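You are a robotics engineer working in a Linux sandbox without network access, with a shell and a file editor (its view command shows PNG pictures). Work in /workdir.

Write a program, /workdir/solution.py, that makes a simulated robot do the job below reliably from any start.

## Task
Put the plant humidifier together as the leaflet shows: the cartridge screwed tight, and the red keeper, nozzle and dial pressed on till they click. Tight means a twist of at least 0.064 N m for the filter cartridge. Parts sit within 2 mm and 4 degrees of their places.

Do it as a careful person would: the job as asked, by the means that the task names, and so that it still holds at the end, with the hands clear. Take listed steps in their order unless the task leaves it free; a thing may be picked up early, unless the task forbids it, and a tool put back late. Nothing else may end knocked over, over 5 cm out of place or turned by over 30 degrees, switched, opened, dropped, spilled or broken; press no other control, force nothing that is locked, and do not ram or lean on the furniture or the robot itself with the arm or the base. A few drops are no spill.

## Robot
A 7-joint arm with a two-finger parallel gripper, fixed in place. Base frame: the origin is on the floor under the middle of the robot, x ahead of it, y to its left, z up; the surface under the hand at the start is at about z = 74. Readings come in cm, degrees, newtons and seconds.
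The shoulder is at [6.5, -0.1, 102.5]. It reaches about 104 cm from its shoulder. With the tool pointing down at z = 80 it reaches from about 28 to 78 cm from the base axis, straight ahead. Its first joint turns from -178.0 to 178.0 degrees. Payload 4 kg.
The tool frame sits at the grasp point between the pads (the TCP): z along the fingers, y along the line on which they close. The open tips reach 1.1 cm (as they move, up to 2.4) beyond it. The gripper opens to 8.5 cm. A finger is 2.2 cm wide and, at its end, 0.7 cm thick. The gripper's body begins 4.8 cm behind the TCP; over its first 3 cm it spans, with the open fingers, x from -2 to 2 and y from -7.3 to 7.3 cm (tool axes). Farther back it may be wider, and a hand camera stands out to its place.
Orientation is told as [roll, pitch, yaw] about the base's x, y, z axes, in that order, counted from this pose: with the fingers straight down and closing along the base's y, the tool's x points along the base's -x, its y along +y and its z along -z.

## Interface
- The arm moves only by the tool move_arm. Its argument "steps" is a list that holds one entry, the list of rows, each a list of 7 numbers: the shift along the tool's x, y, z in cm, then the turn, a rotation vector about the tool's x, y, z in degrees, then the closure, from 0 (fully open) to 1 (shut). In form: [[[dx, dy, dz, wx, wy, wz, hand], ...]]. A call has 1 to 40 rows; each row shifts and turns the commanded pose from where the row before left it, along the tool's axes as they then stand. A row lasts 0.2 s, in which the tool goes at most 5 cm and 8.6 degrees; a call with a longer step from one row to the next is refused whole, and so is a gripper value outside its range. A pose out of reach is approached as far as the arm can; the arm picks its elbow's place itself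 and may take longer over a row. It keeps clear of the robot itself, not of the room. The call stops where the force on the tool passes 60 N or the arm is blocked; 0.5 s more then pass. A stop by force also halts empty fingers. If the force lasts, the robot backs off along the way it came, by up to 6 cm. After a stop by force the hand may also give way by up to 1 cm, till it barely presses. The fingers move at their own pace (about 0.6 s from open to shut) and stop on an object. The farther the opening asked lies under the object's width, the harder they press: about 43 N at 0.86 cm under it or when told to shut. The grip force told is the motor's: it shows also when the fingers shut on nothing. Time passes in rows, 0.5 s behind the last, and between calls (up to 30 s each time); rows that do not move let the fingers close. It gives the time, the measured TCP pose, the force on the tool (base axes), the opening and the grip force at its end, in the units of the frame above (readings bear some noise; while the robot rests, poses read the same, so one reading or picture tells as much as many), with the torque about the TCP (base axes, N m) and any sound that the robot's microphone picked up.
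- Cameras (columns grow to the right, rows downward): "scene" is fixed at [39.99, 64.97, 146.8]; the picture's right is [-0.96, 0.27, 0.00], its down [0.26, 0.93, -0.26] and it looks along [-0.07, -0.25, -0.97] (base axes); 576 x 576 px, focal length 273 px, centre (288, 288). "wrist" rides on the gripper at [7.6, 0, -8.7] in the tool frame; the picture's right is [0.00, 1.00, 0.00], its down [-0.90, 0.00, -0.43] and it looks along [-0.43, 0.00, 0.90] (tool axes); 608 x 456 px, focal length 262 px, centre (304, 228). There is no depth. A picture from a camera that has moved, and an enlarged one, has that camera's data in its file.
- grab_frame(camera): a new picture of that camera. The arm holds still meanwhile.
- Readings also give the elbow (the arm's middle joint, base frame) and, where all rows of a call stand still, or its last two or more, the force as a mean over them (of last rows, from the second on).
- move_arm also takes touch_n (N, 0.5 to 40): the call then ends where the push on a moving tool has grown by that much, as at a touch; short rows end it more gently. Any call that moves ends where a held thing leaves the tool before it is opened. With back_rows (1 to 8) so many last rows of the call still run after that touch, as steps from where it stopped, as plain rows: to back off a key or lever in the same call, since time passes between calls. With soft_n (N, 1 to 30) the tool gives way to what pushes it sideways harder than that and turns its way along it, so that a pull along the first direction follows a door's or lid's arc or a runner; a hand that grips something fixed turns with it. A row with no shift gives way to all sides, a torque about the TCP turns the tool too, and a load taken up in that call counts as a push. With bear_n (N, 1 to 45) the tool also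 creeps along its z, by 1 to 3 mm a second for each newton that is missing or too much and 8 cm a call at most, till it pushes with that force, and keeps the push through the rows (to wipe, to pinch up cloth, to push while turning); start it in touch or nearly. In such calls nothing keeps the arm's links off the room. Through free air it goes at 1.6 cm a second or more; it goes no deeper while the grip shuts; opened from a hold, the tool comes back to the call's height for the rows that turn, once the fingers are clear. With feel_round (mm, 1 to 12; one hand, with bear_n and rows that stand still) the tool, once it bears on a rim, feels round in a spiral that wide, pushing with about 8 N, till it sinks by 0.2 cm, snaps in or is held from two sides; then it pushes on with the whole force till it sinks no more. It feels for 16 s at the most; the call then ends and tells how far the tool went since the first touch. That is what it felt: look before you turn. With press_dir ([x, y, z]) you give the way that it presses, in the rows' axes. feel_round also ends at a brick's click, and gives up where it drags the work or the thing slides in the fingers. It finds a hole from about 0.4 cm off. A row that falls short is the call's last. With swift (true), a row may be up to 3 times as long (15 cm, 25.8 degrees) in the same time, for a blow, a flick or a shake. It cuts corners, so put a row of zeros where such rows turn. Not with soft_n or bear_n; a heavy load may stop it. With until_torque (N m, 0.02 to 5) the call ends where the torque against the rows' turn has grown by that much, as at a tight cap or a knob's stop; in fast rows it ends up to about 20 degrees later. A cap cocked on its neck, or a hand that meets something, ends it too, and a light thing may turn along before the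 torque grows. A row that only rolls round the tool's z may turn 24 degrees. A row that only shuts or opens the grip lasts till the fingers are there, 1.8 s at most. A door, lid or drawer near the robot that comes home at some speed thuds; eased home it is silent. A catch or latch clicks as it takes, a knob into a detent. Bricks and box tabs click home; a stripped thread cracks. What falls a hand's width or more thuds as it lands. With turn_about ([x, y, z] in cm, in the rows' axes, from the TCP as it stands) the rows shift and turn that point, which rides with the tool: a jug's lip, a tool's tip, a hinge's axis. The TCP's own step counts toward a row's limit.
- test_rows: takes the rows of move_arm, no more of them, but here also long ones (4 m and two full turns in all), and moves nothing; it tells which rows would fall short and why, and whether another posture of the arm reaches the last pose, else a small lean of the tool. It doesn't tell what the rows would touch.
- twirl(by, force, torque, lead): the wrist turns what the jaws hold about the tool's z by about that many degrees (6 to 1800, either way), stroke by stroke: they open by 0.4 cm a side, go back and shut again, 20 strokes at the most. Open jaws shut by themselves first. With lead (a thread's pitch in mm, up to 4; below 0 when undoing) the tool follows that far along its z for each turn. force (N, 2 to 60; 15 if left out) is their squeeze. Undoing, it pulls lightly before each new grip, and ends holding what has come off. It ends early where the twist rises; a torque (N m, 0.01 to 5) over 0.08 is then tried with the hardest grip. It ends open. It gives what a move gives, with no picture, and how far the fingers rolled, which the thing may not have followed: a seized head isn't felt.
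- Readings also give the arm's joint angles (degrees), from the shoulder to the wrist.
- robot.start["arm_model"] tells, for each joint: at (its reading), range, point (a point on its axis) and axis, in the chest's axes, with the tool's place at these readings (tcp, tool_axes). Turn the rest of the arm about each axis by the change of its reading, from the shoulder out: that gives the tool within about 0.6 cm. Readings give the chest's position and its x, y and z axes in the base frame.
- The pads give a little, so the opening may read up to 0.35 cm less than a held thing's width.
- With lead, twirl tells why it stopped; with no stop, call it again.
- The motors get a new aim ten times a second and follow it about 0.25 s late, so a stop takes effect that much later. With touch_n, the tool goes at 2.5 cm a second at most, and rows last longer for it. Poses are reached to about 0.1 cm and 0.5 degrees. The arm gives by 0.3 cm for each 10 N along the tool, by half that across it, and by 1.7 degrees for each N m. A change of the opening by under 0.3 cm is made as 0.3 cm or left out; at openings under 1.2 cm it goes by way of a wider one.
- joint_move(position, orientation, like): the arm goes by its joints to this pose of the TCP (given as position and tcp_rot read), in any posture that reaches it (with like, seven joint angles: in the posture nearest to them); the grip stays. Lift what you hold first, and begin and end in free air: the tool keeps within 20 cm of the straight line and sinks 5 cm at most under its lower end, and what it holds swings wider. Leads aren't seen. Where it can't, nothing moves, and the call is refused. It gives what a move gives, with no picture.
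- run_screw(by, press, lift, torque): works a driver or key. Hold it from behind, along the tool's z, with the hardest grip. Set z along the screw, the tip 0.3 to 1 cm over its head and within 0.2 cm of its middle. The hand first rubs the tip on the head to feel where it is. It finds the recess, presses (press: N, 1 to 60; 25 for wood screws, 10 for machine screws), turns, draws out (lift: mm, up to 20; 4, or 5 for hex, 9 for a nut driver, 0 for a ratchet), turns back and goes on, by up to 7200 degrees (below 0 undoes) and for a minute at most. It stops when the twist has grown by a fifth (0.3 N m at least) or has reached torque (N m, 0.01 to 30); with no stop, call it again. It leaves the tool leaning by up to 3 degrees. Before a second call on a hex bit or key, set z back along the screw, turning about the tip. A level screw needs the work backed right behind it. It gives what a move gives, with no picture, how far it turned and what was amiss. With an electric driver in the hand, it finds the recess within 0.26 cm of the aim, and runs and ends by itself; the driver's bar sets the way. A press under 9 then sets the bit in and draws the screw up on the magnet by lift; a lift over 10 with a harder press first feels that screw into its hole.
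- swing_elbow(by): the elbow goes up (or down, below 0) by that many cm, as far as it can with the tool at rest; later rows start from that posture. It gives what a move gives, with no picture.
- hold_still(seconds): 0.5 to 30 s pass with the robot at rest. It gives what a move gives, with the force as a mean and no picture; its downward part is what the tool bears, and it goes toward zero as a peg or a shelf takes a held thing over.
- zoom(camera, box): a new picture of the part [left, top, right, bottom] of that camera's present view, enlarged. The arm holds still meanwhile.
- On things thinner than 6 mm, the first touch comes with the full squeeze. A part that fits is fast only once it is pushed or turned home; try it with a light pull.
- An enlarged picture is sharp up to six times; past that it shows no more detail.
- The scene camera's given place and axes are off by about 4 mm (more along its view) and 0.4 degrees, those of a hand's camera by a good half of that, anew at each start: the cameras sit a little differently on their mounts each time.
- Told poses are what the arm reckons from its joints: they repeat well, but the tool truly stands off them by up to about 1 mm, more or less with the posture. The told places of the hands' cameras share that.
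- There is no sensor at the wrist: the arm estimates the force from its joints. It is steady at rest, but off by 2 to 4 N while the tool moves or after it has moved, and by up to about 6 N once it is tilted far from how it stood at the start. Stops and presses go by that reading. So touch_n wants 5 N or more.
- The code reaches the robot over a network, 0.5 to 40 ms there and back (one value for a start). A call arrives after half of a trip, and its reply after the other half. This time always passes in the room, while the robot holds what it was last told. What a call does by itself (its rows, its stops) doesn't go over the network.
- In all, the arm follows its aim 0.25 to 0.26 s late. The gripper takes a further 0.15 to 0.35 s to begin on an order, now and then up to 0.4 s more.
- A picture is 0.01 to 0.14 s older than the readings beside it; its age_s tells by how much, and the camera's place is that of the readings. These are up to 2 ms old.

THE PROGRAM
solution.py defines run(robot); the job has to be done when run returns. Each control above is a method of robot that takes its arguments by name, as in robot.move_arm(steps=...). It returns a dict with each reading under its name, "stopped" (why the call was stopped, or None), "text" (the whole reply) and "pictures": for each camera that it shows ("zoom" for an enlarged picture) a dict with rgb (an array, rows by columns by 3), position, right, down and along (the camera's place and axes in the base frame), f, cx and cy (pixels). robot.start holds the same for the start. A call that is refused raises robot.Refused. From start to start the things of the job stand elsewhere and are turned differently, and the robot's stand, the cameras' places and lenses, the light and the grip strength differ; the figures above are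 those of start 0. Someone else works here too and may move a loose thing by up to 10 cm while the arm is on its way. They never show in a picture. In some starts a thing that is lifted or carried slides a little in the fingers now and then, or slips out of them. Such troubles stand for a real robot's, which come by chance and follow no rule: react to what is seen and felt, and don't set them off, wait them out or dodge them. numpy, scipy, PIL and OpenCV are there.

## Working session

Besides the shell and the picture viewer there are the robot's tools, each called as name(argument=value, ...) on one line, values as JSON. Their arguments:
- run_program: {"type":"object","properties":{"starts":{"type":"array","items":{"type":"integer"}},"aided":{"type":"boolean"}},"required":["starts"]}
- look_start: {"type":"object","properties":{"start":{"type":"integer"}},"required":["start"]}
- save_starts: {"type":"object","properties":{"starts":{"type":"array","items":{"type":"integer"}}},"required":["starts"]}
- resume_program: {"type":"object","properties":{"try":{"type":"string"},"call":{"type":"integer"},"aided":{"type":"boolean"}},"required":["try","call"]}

Start 0 reads:
t: 0.0
position: [14.77, 43.57, 100.96]
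tcp_rot: [0.1, 0.0, 0.0]
ft_force: [0.0, 0.0, 0.0]
moment: [0.0, 0.0, 0.0]
grip_width: 8.51
grip_force: 0.1
joint angles: [77.4, 20.3, -1.4, 88.2, 0.5, 71.3, 101.1]
elbow: [9.7, 14.1, 141.91]
chest position: [-0.02, 0.01, 102.48]
chest axes: [[1.0, 0.0, 0.0], [0.0, 1.0, 0.0], [0.0, 0.0, 1.0]]
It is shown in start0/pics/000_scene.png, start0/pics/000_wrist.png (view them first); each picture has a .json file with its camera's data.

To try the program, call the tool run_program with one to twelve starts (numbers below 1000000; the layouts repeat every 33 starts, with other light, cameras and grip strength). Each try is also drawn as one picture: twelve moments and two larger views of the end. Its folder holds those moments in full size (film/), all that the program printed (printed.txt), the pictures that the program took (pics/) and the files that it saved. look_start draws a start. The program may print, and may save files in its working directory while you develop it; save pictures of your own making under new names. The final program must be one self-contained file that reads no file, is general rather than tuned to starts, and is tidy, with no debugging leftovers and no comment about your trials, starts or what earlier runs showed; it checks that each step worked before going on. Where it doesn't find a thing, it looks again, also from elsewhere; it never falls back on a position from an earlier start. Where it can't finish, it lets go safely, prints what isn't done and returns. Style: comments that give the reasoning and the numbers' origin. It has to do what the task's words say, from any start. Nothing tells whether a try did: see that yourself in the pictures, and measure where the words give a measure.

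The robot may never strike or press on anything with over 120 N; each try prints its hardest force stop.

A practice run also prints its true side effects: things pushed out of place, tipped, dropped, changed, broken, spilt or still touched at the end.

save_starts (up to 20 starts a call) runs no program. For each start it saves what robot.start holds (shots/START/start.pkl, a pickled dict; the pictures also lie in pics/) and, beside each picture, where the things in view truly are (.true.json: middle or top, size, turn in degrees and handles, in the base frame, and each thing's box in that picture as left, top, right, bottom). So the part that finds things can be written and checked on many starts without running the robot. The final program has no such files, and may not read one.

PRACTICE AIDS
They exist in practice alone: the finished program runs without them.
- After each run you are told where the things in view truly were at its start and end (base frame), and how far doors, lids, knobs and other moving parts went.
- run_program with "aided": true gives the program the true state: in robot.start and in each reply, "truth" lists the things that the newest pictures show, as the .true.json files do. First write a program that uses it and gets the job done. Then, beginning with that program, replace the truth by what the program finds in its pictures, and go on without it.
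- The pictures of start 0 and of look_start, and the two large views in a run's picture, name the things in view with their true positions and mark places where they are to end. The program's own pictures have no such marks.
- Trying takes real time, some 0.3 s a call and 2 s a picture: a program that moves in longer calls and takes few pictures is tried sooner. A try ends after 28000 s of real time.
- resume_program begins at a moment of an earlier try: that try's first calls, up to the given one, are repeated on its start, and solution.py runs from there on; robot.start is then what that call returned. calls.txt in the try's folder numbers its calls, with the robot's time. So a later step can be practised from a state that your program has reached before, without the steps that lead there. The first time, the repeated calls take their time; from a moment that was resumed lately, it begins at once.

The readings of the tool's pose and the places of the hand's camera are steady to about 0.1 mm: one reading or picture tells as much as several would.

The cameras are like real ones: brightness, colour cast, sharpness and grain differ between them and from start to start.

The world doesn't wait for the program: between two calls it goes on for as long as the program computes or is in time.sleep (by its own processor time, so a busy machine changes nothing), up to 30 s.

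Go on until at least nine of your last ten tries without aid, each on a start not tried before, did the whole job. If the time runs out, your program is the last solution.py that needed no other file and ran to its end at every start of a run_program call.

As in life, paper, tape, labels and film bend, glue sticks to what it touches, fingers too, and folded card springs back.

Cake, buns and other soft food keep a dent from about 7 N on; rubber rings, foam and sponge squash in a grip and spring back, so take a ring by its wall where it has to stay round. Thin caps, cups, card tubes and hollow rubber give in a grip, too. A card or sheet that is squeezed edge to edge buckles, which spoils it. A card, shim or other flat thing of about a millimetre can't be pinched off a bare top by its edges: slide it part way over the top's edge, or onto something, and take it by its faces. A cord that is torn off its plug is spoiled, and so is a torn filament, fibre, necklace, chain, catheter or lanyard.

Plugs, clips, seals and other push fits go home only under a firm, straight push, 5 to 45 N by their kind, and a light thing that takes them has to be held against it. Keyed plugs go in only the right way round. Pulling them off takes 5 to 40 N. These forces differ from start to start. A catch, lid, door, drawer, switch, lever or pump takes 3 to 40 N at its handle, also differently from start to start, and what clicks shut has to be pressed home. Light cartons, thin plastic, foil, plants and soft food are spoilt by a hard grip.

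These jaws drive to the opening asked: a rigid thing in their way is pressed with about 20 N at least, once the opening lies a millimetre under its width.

```bash
cd /workdir && ls -laR . | head -50 && cat start0/pics/*.json; nproc; free -g; python3 -c "import numpy, scipy, cv2, PIL; print(numpy.__version__, scipy.__version__, cv2.__version__, PIL.__version__)"; python3 --version
```

```text
.:
total 16
drwxr-xr-x  4 agent agent 4096 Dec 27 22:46 .
drwxr-xr-x 22 root  root  4096 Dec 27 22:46 ..
drwxr-xr-x  2 agent agent 4096 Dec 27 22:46 pics
drwxr-xr-x  3 agent agent 4096 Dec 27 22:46 start0

./pics:
total 8
drwxr-xr-x 2 agent agent 4096 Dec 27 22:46 .
drwxr-xr-x 4 agent agent 4096 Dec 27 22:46 ..

./start0:
total 12
drwxr-xr-x 3 agent agent 4096 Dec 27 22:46 .
drwxr-xr-x 4 agent agent 4096 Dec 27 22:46 ..
drwxr-xr-x 2 agent agent 4096 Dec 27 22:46 pics

./start0/pics:
total 1000
drwxr-xr-x 2 agent agent   4096 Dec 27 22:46 .
drwxr-xr-x 3 agent agent   4096 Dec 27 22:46 ..
-rw-r--r-- 1 agent agent    195 Jan  1  1970 000_scene.json
-rw-r--r-- 1 agent agent 619564 Jan  1  1970 000_scene.png
-rw-r--r-- 1 agent agent    193 Jan  1  1970 000_wrist.json
-rw-r--r-- 1 agent agent 384519 Jan  1  1970 000_wrist.png
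{"position": [39.99, 64.97, 146.8], "right": [-0.9633, 0.2685, 0.0], "down": [0.2595, 0.9309, -0.2573], "along": [-0.0691, -0.2478, -0.9663], "f": 272.6, "cx": 288.0, "cy": 288.0, "age_s": 0.116}{"position": [7.24, 43.63, 109.84], "right": [-0.0004, 1.0, 0.0027], "down": [0.9031, -0.0007, 0.4295], "along": [0.4295, 0.0026, -0.9031], "f": 261.7, "cx": 304.0, "cy": 228.0, "age_s": 0.125}2
               total        used        free      shared  buff/cache   available
Mem:               3           0           3           0           0           3
Swap:              0           0           0
2.3.5 1.16.1 4.12.0 12.3.0
Python 3.13.15
```

View /workdir/start0/pics/000_scene.png

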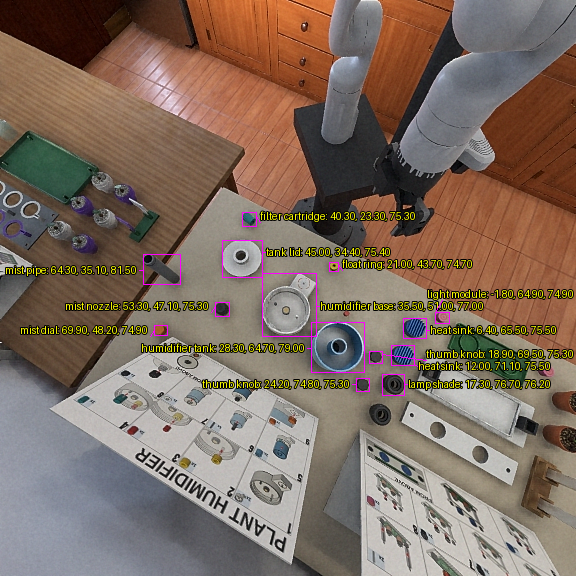

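View /workdir/start0/pics/000_wrist.png

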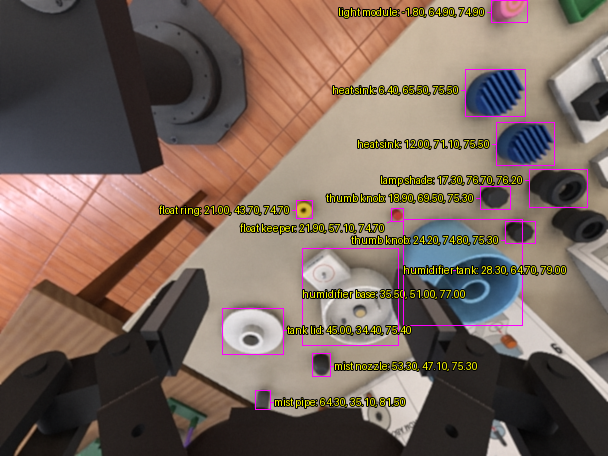

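```bash
cd /workdir && cat > solution.py <<'EOF'
import numpy as np
from PIL import Image
def run(robot):
    print({k:v for k,v in robot.start.items() if k!='pictures'})
    boxes={'leaf':[40,330,330,576],'l1':[200,440,310,550],'l2':[140,410,250,520],'l3':[70,380,180,490],'l4':[220,380,330,490],'l5':[150,350,260,460],'l6':[90,330,200,440],
      'base':[240,260,336,356],'tank':[290,300,386,396],'lid':[200,200,296,296],'pipe':[130,240,240,350],'ring':[300,240,396,336]}
    for k,b in boxes.items():
        r=robot.zoom(camera='scene',box=b)
        p=r['pictures']['zoom']
        print(k,p['rgb'].shape,{a:c for a,c in p.items() if a!='rgb'})
        Image.fromarray(p['rgb']).save('z_%s.png'%k)
    print(r['text'])
EOF
```

```text
(no output)
```

run_program(starts=[0], aided=true)

```text
start 0: the program ran to its end; ended at 2 s after 12 calls; force stops 0; side effects: none; picture: runs/001_start0/film.png
truly, at the start (base frame, cm): humidifier base middle [35.5, 51.0, 77.0], turned -48.0 degrees; float ring middle [21.0, 43.7, 74.7], turned -84.0 degrees; humidifier tank middle [28.3, 64.7, 79.0], turned 41.0 degrees; mist pipe middle [64.3, 35.1, 81.5], turned 152.0 degrees; tank lid middle [45.0, 34.4, 75.4], turned 16.0 degrees; float keeper middle [21.9, 57.1, 74.7], turned 119.0 degrees; filter cartridge middle [40.3, 23.3, 75.3], turned 123.0 degrees; mist nozzle middle [53.3, 47.1, 75.3], turned -151.0 degrees; mist dial middle [69.9, 48.2, 74.9], turned -4.0 degrees; heat sink middle [6.4, 65.5, 75.5], turned 135.0 degrees; thumb knob middle [18.9, 69.5, 75.3], turned 135.0 degrees; heat sink middle [12.0, 71.1, 75.5], turned 135.0 degrees; light module middle [-1.8, 64.9, 74.9], turned 135.0 degrees; lamp shade middle [17.3, 76.7, 76.2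], turned 135.0 degrees; thumb knob middle [24.2, 74.8, 75.3], turned 135.0 degrees
truly, at the end (base frame, cm): humidifier base middle [35.5, 51.0, 77.0], turned -48.0 degrees; float ring middle [21.0, 43.7, 74.7], turned -84.0 degrees; humidifier tank middle [28.3, 64.7, 79.0], turned 41.0 degrees; mist pipe middle [64.3, 35.1, 81.5], turned 152.0 degrees; tank lid middle [45.0, 34.4, 75.4], turned 16.0 degrees; float keeper middle [21.9, 57.1, 74.7], turned 119.0 degrees; filter cartridge middle [40.3, 23.3, 75.3], turned 123.0 degrees; mist nozzle middle [53.3, 47.1, 75.3], turned -151.0 degrees; mist dial middle [69.9, 48.2, 74.9], turned -4.0 degrees; heat sink middle [6.4, 65.5, 75.5], turned 135.0 degrees; thumb knob middle [18.9, 69.5, 75.3], turned 135.0 degrees; heat sink middle [12.0, 71.1, 75.5], turned 135.0 degrees; light module middle [-1.8, 64.9, 74.9], turned 135.0 degrees; lamp shade middle [17.3, 76.7, 76.2], turned 135.0 degrees; thumb knob middle [24.2, 74.8, 75.3], turned 135.0 degrees
9633,  0.2685,  0.    ]), 'down': array([ 0.2595,  0.9309, -0.2573]), 'along': array([-0.0691, -0.2478, -0.9663]), 'f': 1427.3, 'cx': 775.0, 'cy': -638.8, 'age_s': 0.112}
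l3 (576, 576, 3) {'position': array([ 39.99,  64.97, 146.8 ]), 'right': array([-0.9633,  0.2685,  0.    ]), 'down': array([ 0.2595,  0.9309, -0.2573]), 'along': array([-0.0691, -0.2478, -0.9663]), 'f': 1427.3, 'cx': 1141.5, 'cy': -481.7, 'age_s': 0.135}
l4 (576, 576, 3) {'position': array([ 39.99,  64.97, 146.8 ]), 'right': array([-0.9633,  0.2685,  0.    ]), 'down': array([ 0.2595,  0.9309, -0.2573]), 'along': array([-0.0691, -0.2478, -0.9663]), 'f': 1427.3, 'cx': 356.1, 'cy': -481.7, 'age_s': 0.134}
l5 (576, 576, 3) {'position': array([ 39.99,  64.97, 146.8 ]), 'right': array([-0.9633,  0.2685,  0.    ]), 'down': array([ 0.2595,  0.9309, -0.2573]), 'along': array([-0.0691, -0.2478, -0.9663]), 'f': 1427.3, 'cx': 722.6, 'cy': -324.7, 'age_s': 0.124}
l6 (576, 576, 3) {'position': array([ 39.99,  64.97, 146.8 ]), 'right': array([-0.9633,  0.2685,  0.    ]), 'down': array([ 0.2595,  0.9309, -0.2573]), 'along': array([-0.0691, -0.2478, -0.9663]), 'f': 1427.3, 'cx': 1036.8, 'cy': -219.9, 'age_s': 0.113}
base (576, 576, 3) {'position': array([ 39.99,  64.97, 146.8 ]), 'right': array([-0.9633,  0.2685,  0.    ]), 'down': array([ 0.2595,  0.9309, -0.2573]), 'along': array([-0.0691, -0.2478, -0.9663]), 'f': 1635.5, 'cx': 288.0, 'cy': 168.0, 'age_s': 0.136}
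tank (576, 576, 3) {'position': array([ 39.99,  64.97, 146.8 ]), 'right': array([-0.9633,  0.2685,  0.    ]), 'down': array([ 0.2595,  0.9309, -0.2573]), 'along': array([-0.0691, -0.2478, -0.9663]), 'f': 1635.5, 'cx': -12.0, 'cy': -72.0, 'age_s': 0.112}
lid (576, 576, 3) {'position': array([ 39.99,  64.97, 146.8 ]), 'right': array([-0.9633,  0.2685,  0.    ]), 'down': array([ 0.2595,  0.9309, -0.2573]), 'along': array([-0.0691, -0.2478, -0.9663]), 'f': 1635.5, 'cx': 528.0, 'cy': 528.0, 'age_s': 0.109}
pipe (576, 576, 3) {'position': array([ 39.99,  64.97, 146.8 ]), 'right': array([-0.9633,  0.2685,  0.    ]), 'down': array([ 0.2595,  0.9309, -0.2573]), 'along': array([-0.0691, -0.2478, -0.9663]), 'f': 1427.3, 'cx': 827.3, 'cy': 251.3, 'age_s': 0.128}
ring (576, 576, 3) {'position': array([ 39.99,  64.97, 146.8 ]), 'right': array([-0.9633,  0.2685,  0.    ]), 'down': array([ 0.2595,  0.9309, -0.2573]), 'along': array([-0.0691, -0.2478, -0.9663]), 'f': 1635.5, 'cx': -72.0, 'cy': 288.0, 'age_s': 0.134}
6.00 times; it has an f, cx and cy of its own
```

save_starts(starts=[0,1,2,3,4,5,6,7,8,9,10,11,12,13,14,15,16,17,18,19])

```text
shots/0: start.pkl, pics/000_scene.true.json, pics/000_wrist.true.json
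shots/1: start.pkl, pics/000_scene.true.json, pics/000_wrist.true.json
shots/2: start.pkl, pics/000_scene.true.json, pics/000_wrist.true.json
shots/3: start.pkl, pics/000_scene.true.json, pics/000_wrist.true.json
shots/4: start.pkl, pics/000_scene.true.json, pics/000_wrist.true.json
shots/5: start.pkl, pics/000_scene.true.json, pics/000_wrist.true.json
shots/6: start.pkl, pics/000_scene.true.json, pics/000_wrist.true.json
shots/7: start.pkl, pics/000_scene.true.json, pics/000_wrist.true.json
shots/8: start.pkl, pics/000_scene.true.json, pics/000_wrist.true.json
shots/9: start.pkl, pics/000_scene.true.json, pics/000_wrist.true.json
shots/10: start.pkl, pics/000_scene.true.json, pics/000_wrist.true.json
shots/11: start.pkl, pics/000_scene.true.json, pics/000_wrist.true.json
shots/12: start.pkl, pics/000_scene.true.json, pics/000_wrist.true.json
shots/13: start.pkl, pics/000_scene.true.json, pics/000_wrist.true.json
shots/14: start.pkl, pics/000_scene.true.json, pics/000_wrist.true.json
shots/15: start.pkl, pics/000_scene.true.json, pics/000_wrist.true.json
shots/16: start.pkl, pics/000_scene.true.json, pics/000_wrist.true.json
shots/17: start.pkl, pics/000_scene.true.json, pics/000_wrist.true.json
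shots/18: start.pkl, pics/000_scene.true.json, pics/000_wrist.true.json
shots/19: start.pkl, pics/000_scene.true.json, pics/000_wrist.true.json
```

```bash
cd /workdir && ls -R runs/001_start0 | head -60; cat runs/001_start0/printed.txt | head -c 6000; echo; cat shots/0/pics/000_scene.true.json
```

```text
runs/001_start0:
calls.txt
film
film.png
pics
printed.txt
solution.py
z_base.png
z_l1.png
z_l2.png
z_l3.png
z_l4.png
z_l5.png
z_l6.png
z_leaf.png
z_lid.png
z_pipe.png
z_ring.png
z_tank.png

runs/001_start0/film:
00_0s.png
01_0s.png
02_0s.png
03_0s.png
04_0s.png
05_0s.png
06_2s.png
07_2s.png
08_2s.png
09_2s.png
10_2s.png
11_2s.png

runs/001_start0/pics:
000_scene.json
000_scene.png
000_wrist.json
000_wrist.png
001_zoom.json
001_zoom.png
002_zoom.json
002_zoom.png
003_zoom.json
003_zoom.png
004_zoom.json
004_zoom.png
005_zoom.json
005_zoom.png
006_zoom.json
006_zoom.png
007_zoom.json
007_zoom.png
008_zoom.json
008_zoom.png
009_zoom.json
009_zoom.png
010_zoom.json
010_zoom.png
011_zoom.json
{'stopped': None, 'text': 't: 0.0\nposition: [14.77, 43.57, 100.96]\ntcp_rot: [0.1, 0.0, 0.0]\nft_force: [0.0, 0.0, 0.0]\nmoment: [0.0, 0.0, 0.0]\ngrip_width: 8.51\ngrip_force: 0.1\njoint angles: [77.4, 20.3, -1.4, 88.2, 0.5, 71.3, 101.1]\nelbow: [9.7, 14.1, 141.91]\nchest position: [-0.02, 0.01, 102.48]\nchest axes: [[1.0, 0.0, 0.0], [0.0, 1.0, 0.0], [0.0, 0.0, 1.0]]', 't': 0.0, 'position': [14.77, 43.57, 100.96], 'tcp_rot': [0.1, 0.0, 0.0], 'ft_force': [0.0, 0.0, 0.0], 'moment': [0.0, 0.0, 0.0], 'grip_width': 8.51, 'grip_force': 0.1, 'joint angles': [77.4, 20.3, -1.4, 88.2, 0.5, 71.3, 101.1], 'elbow': [9.7, 14.1, 141.91], 'chest position': [-0.02, 0.01, 102.48], 'chest axes': [[1.0, 0.0, 0.0], [0.0, 1.0, 0.0], [0.0, 0.0, 1.0]], 'truth': [{'name': 'humidifier base', 'centre': [35.5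, 51.0, 77.0], 'size': [12.0, 16.8, 6.0], 'yaw': -48.0, 'tilt': 0, 'foot_top_z': [74.0, 80.0]}, {'name': 'float ring', 'centre': [21.0, 43.7, 74.7], 'size': [2.2, 2.1, 1.4], 'yaw': -84.0, 'tilt': 0, 'foot_top_z': [74.0, 75.4]}, {'name': 'humidifier tank', 'centre': [28.3, 64.7, 79.0], 'size': [11.0, 11.0, 10.0], 'yaw': 41.0, 'tilt': 0, 'foot_top_z': [74.0, 84.0], 'handles': [[28.3, 64.7, 82.6]]}, {'name': 'mist pipe', 'centre': [64.3, 35.1, 81.5], 'size': [2.8, 2.8, 15.0], 'yaw': 152.0, 'tilt': 0, 'foot_top_z': [74.0, 89.0]}, {'name': 'tank lid', 'centre': [45.0, 34.4, 75.4], 'size': [11.0, 11.0, 2.8], 'yaw': 16.0, 'tilt': 0, 'foot_top_z': [74.0, 76.8], 'handles': [[45.0, 34.4, 76.0]]}, {'name': 'float keeper', 'centre': [21.9, 57.1, 74.7], 'size': [1.4, 1.4, 1.4], 'yaw': 119.0, 'tilt': 0, 'foot_top_z': [74.0, 75.4]}, {'name': 'filter cartridge', 'centre': [40.3, 23.3, 75.3], 'size': [2.6, 2.6, 3.2], 'yaw': 123.0, 'tilt': 90, 'foot_top_z': [74.0, 76.6]}, {'name': 'mist nozzle', 'centre': [53.3, 47.1, 75.3], 'size': [3.4, 3.4, 2.7], 'yaw': -151.0, 'tilt': 0, 'foot_top_z': [74.0, 76.7]}, {'name': 'mist dial', 'centre': [69.9, 48.2, 74.9], 'size': [2.6, 2.6, 1.8], 'yaw': -4.0, 'tilt': 0, 'foot_top_z': [74.0, 75.8]}, {'name': 'heat sink', 'centre': [6.4, 65.5, 75.5], 'size': [4.8, 4.8, 3.1], 'yaw': 135.0, 'tilt': 0, 'foot_top_z': [74.0, 77.1]}, {'name': 'thumb knob', 'centre': [18.9, 69.5, 75.3], 'size': [2.9, 2.9, 2.6], 'yaw': 135.0, 'tilt': 0, 'foot_top_z': [74.0, 76.6]}, {'name': 'heat sink', 'centre': [12.0, 71.1, 75.5], 'size': [4.8, 4.8, 3.1], 'yaw': 135.0, 'tilt': 0, 'foot_top_z': [74.0, 77.1]}, {'name': 'light module', 'centre': [-1.8, 64.9, 74.9], 'size': [2.6, 2.6, 1.8], 'yaw': 135.0, 'tilt': 0, 'foot_top_z': [74.0, 75.8]}, {'name': 'lamp shade', 'centre': [17.3, 76.7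, 76.2], 'size': [4.6, 4.6, 4.4], 'yaw': 135.0, 'tilt': 0, 'foot_top_z': [74.0, 78.4]}, {'name': 'thumb knob', 'centre': [24.2, 74.8, 75.3], 'size': [2.9, 2.9, 2.6], 'yaw': 135.0, 'tilt': 0, 'foot_top_z': [74.0, 76.6]}], 'arm_model': {'at': [77.43, 20.34, -1.43, 88.24, 0.5, 71.3, 101.06], 'range': [[-175.0, 175.0], [-126.0, 126.0], [-175.0, 175.0], [2.0, 145.0], [-175.0, 175.0], [-117.0, 117.0], [-175.0, 175.0]], 'point': [[6.0, 0.0, -12.84], [6.52, -0.12, 0.0], [8.74, 6.88, 19.73], [9.71, 14.14, 39.46], [12.87, 33.66, 32.82], [14.78, 43.51, 29.45], [14.77, 43.55, 12.7]], 'axis': [[0.0, 0.0, 1.0], [-0.976, 0.2177, 0.0], [-0.0757, -0.3393, -0.9376], [-0.9808, 0.1949, 0.0087], [-0.182, -0.9302, 0.3186], [-0.9814, 0.1921, 0.0004], [0.0, -0.0021, 1.0]], 'slides': [False, False, False, False, False, False, False], 'tcp': [14.77, 43.58, -1.5], 'tool_axes': [[-1.0, 0.0003, 0.0], [0.0002, 1.0, 0.0021], [0.0, 0.0021, -1.0]]}}
leaf (576, 576, 3) {'position': array([ 39.99,  64.97, 146.8 ]), 'right': array([-0.9633,  0.2685,  0.    ]), 'down': array([ 0.2595,  0.9309, -0.2573]), 'along': array([-0.0691, -0.2478, -0.9663]), 'f': 541.4, 'cx': 492.6, 'cy': 4.0, 'age_s': 0.123}
l1 (576, 576, 3) {'position': array([ 39.99,  64.97, 146.8 ]), 'right': array([-0.9633,  0.2685,  0.    ]), 'down': array([ 0.2595,  0.9309, -0.2573]), 'along': array([-0.0691, -0.2478, -0.9663]), 'f': 1427.3, 'cx': 460.8, 'cy': -795.9, 'age_s': 0.122}
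l2 (576, 576, 3) {'position': array([ 39.99,  64.97, 146.8 ]), 'right': array([-0.9633,  0.2685,  0.    ]), 'down': array([ 0.2595,  0.9309, -0.2573]), 'along': array([-0.0691, -0.2478, -0.9663]), 'f': 1427.3, 'cx': 775.0, 'cy': -638.8, 'age_s': 0.112}
l3 (576, 576, 3) {'position': array([ 39.99,  64.97, 146.8 ]), 'right': array([-0.9633,  0.2685,  0.    ]), 'down': array([ 0.2595,  0.9309, -0.2573]), 'along': array([-0.0691, -0.2478, -0.9663]), 'f': 1427.3, 'cx': 1141.5, 'cy': -481.7, 'age_s': 0.135}
l4 (576, 576, 3) {'position': array([ 39.99,  64.97, 146.8 ]), 'right': array([-0.9633,  0.2685,  0.    ]), 'down': array([ 0.2595,  0.9309, -0.2573]), 'along': array([-0.0691, -0.2478, -0.9663]), 'f': 1427.3, 'cx': 356.1, 'cy': -481.7, 'age_s': 0.134}
l5 (576, 576, 3) {'position': array([ 39.99,  64.97, 146.8 ]), 'right': array([-0.9633,  0.2685,  0.    ]), 'down': array([ 0.2595,  0.9309, -0.2573]), 'along': array([-0.0691, -0.2478, -0.9663]), 'f': 1427.3, 'cx': 722.6, 'cy': -324.7, 'age_s': 0.124}
l6 (576, 576, 3) {'position': array([ 39.99,  64.97, 146.8 ]), 'right': array([-0.9633,  0.2685,  0.    ]), 'down': array([ 0.2595,  0.9309, -0.2573]), 'along': array([-0.0691, -0.2478, -0.9663]), 'f': 1427.3, 'cx': 1036.8, 'cy': -219.9, 'age_s': 0.113}
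base (576, 576, 3) {'position': array([ 39.99,  64.97, 146.8 ]), 'right': array([-0.9633,  0.2685,  0.    ]), 'down': array([ 0.2595,  0.9309, -0.2573]), 'along': array([-0.0691, -0.2478, -0.9663]), 'f': 1635.5, 'cx': 288.0, 'cy': 168.0, 'age_s': 0.136}
tank (576, 576, 3) {'position': array([ 39.99,  64.97, 146.8 ]), 'right': array([-0.9633,  0.2685,  0.    ]), 'down': array([ 0.2595,  0.9309, -0.2573]), 'along': array([-0.0691, -0.2478, -0.9663]), 'f': 1635.5, 'cx': -12.0, 'cy': -72.0, 'age_s': 0.112}
lid (576, 576, 3) {'position': array([ 39.99,  64.97, 146.8 ]), 'right': array([-0.9633,  0.2685,  0.    ]), 'down': array([ 0.2595,  0.9309, -0.2573]), 'along': array([-0.0691, -0.2478, -0.966
{"time_s": 0.0, "things": [{"name": "humidifier base", "centre": [35.5, 51.0, 77.0], "size": [12.0, 16.8, 6.0], "yaw": -48.0, "tilt": 0, "foot_top_z": [74.0, 80.0], "box": [262, 273, 316, 336]}, {"name": "float ring", "centre": [21.0, 43.7, 74.7], "size": [2.2, 2.1, 1.4], "yaw": -84.0, "tilt": 0, "foot_top_z": [74.0, 75.4], "box": [329, 262, 338, 271]}, {"name": "humidifier tank", "centre": [28.3, 64.7, 79.0], "size": [11.0, 11.0, 10.0], "yaw": 41.0, "tilt": 0, "foot_top_z": [74.0, 84.0], "handles": [[28.3, 64.7, 82.6]], "box": [311, 322, 364, 372]}, {"name": "mist pipe", "centre": [64.3, 35.1, 81.5], "size": [2.8, 2.8, 15.0], "yaw": 152.0, "tilt": 0, "foot_top_z": [74.0, 89.0], "box": [143, 254, 180, 284]}, {"name": "tank lid", "centre": [45.0, 34.4, 75.4], "size": [11.0, 11.0, 2.8], "yaw": 16.0, "tilt": 0, "foot_top_z": [74.0, 76.8], "handles": [[45.0, 34.4, 76.0]], "box": [222, 240, 262, 277]}, {"name": "float keeper", "centre": [21.9, 57.1, 74.7], "size": [1.4, 1.4, 1.4], "yaw": 119.0, "tilt": 0, "foot_top_z": [74.0, 75.4]}, {"name": "filter cartridge", "centre": [40.3, 23.3, 75.3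], "size": [2.6, 2.6, 3.2], "yaw": 123.0, "tilt": 90, "foot_top_z": [74.0, 76.6], "box": [242, 212, 256, 226]}, {"name": "mist nozzle", "centre": [53.3, 47.1, 75.3], "size": [3.4, 3.4, 2.7], "yaw": -151.0, "tilt": 0, "foot_top_z": [74.0, 76.7], "box": [215, 302, 229, 316]}, {"name": "mist dial", "centre": [69.9, 48.2, 74.9], "size": [2.6, 2.6, 1.8], "yaw": -4.0, "tilt": 0, "foot_top_z": [74.0, 75.8], "box": [154, 325, 167, 335]}, {"name": "heat sink", "centre": [6.4, 65.5, 75.5], "size": [4.8, 4.8, 3.1], "yaw": 135.0, "tilt": 0, "foot_top_z": [74.0, 77.1], "box": [403, 318, 426, 338]}, {"name": "thumb knob", "centre": [18.9, 69.5, 75.3], "size": [2.9, 2.9, 2.6], "yaw": 135.0, "tilt": 0, "foot_top_z": [74.0, 76.6], "box": [369, 351, 382, 363]}, {"name": "heat sink", "centre": [12.0, 71.1, 75.5], "size": [4.8, 4.8, 3.1], "yaw": 135.0, "tilt": 0, "foot_top_z": [74.0, 77.1], "box": [391, 345, 414, 365]}, {"name": "light module", "centre": [-1.8, 64.9, 74.9], "size": [2.6, 2.6, 1.8], "yaw": 135.0, "tilt": 0, "foot_top_z": [74.0, 75.8], "box": [435, 312, 449, 323]}, {"name": "lamp shade", "centre": [17.3, 76.7, 76.2], "size": [4.6, 4.6, 4.4], "yaw": 135.0, "tilt": 0, "foot_top_z": [74.0, 78.4], "box": [382, 374, 404, 395]}, {"name": "thumb knob", "centre": [24.2, 74.8, 75.3], "size": [2.9, 2.9, 2.6], "yaw": 135.0, "tilt": 0, "foot_top_z": [74.0, 76.6], "box": [356, 378, 369, 391]}]}
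```

```bash
cd /workdir && mkdir -p v && python3 -c "
from PIL import Image
d='runs/001_start0/'
ims=[Image.open(d+'z_%s.png'%k).rotate(180) for k in ['l1','l2','l3','l4','l5','l6']]
W=Image.new('RGB',(576*3,576*2))
for i,m in enumerate(ims): W.paste(m,((i%3)*576,(i//3)*576))
W.save('v/leafs.png')
Image.open(d+'z_leaf.png').rotate(180).resize((1152,1152),Image.LANCZOS).save('v/leaf.png')
ims=[Image.open(d+'z_%s.png'%k) for k in ['base','tank','lid','pipe','ring']]
W=Image.new('RGB',(576*3,576*2))
for i,m in enumerate(ims): W.paste(m,((i%3)*576,(i//3)*576))
W.save('v/parts.png')
"
```

```text
(no output)
```

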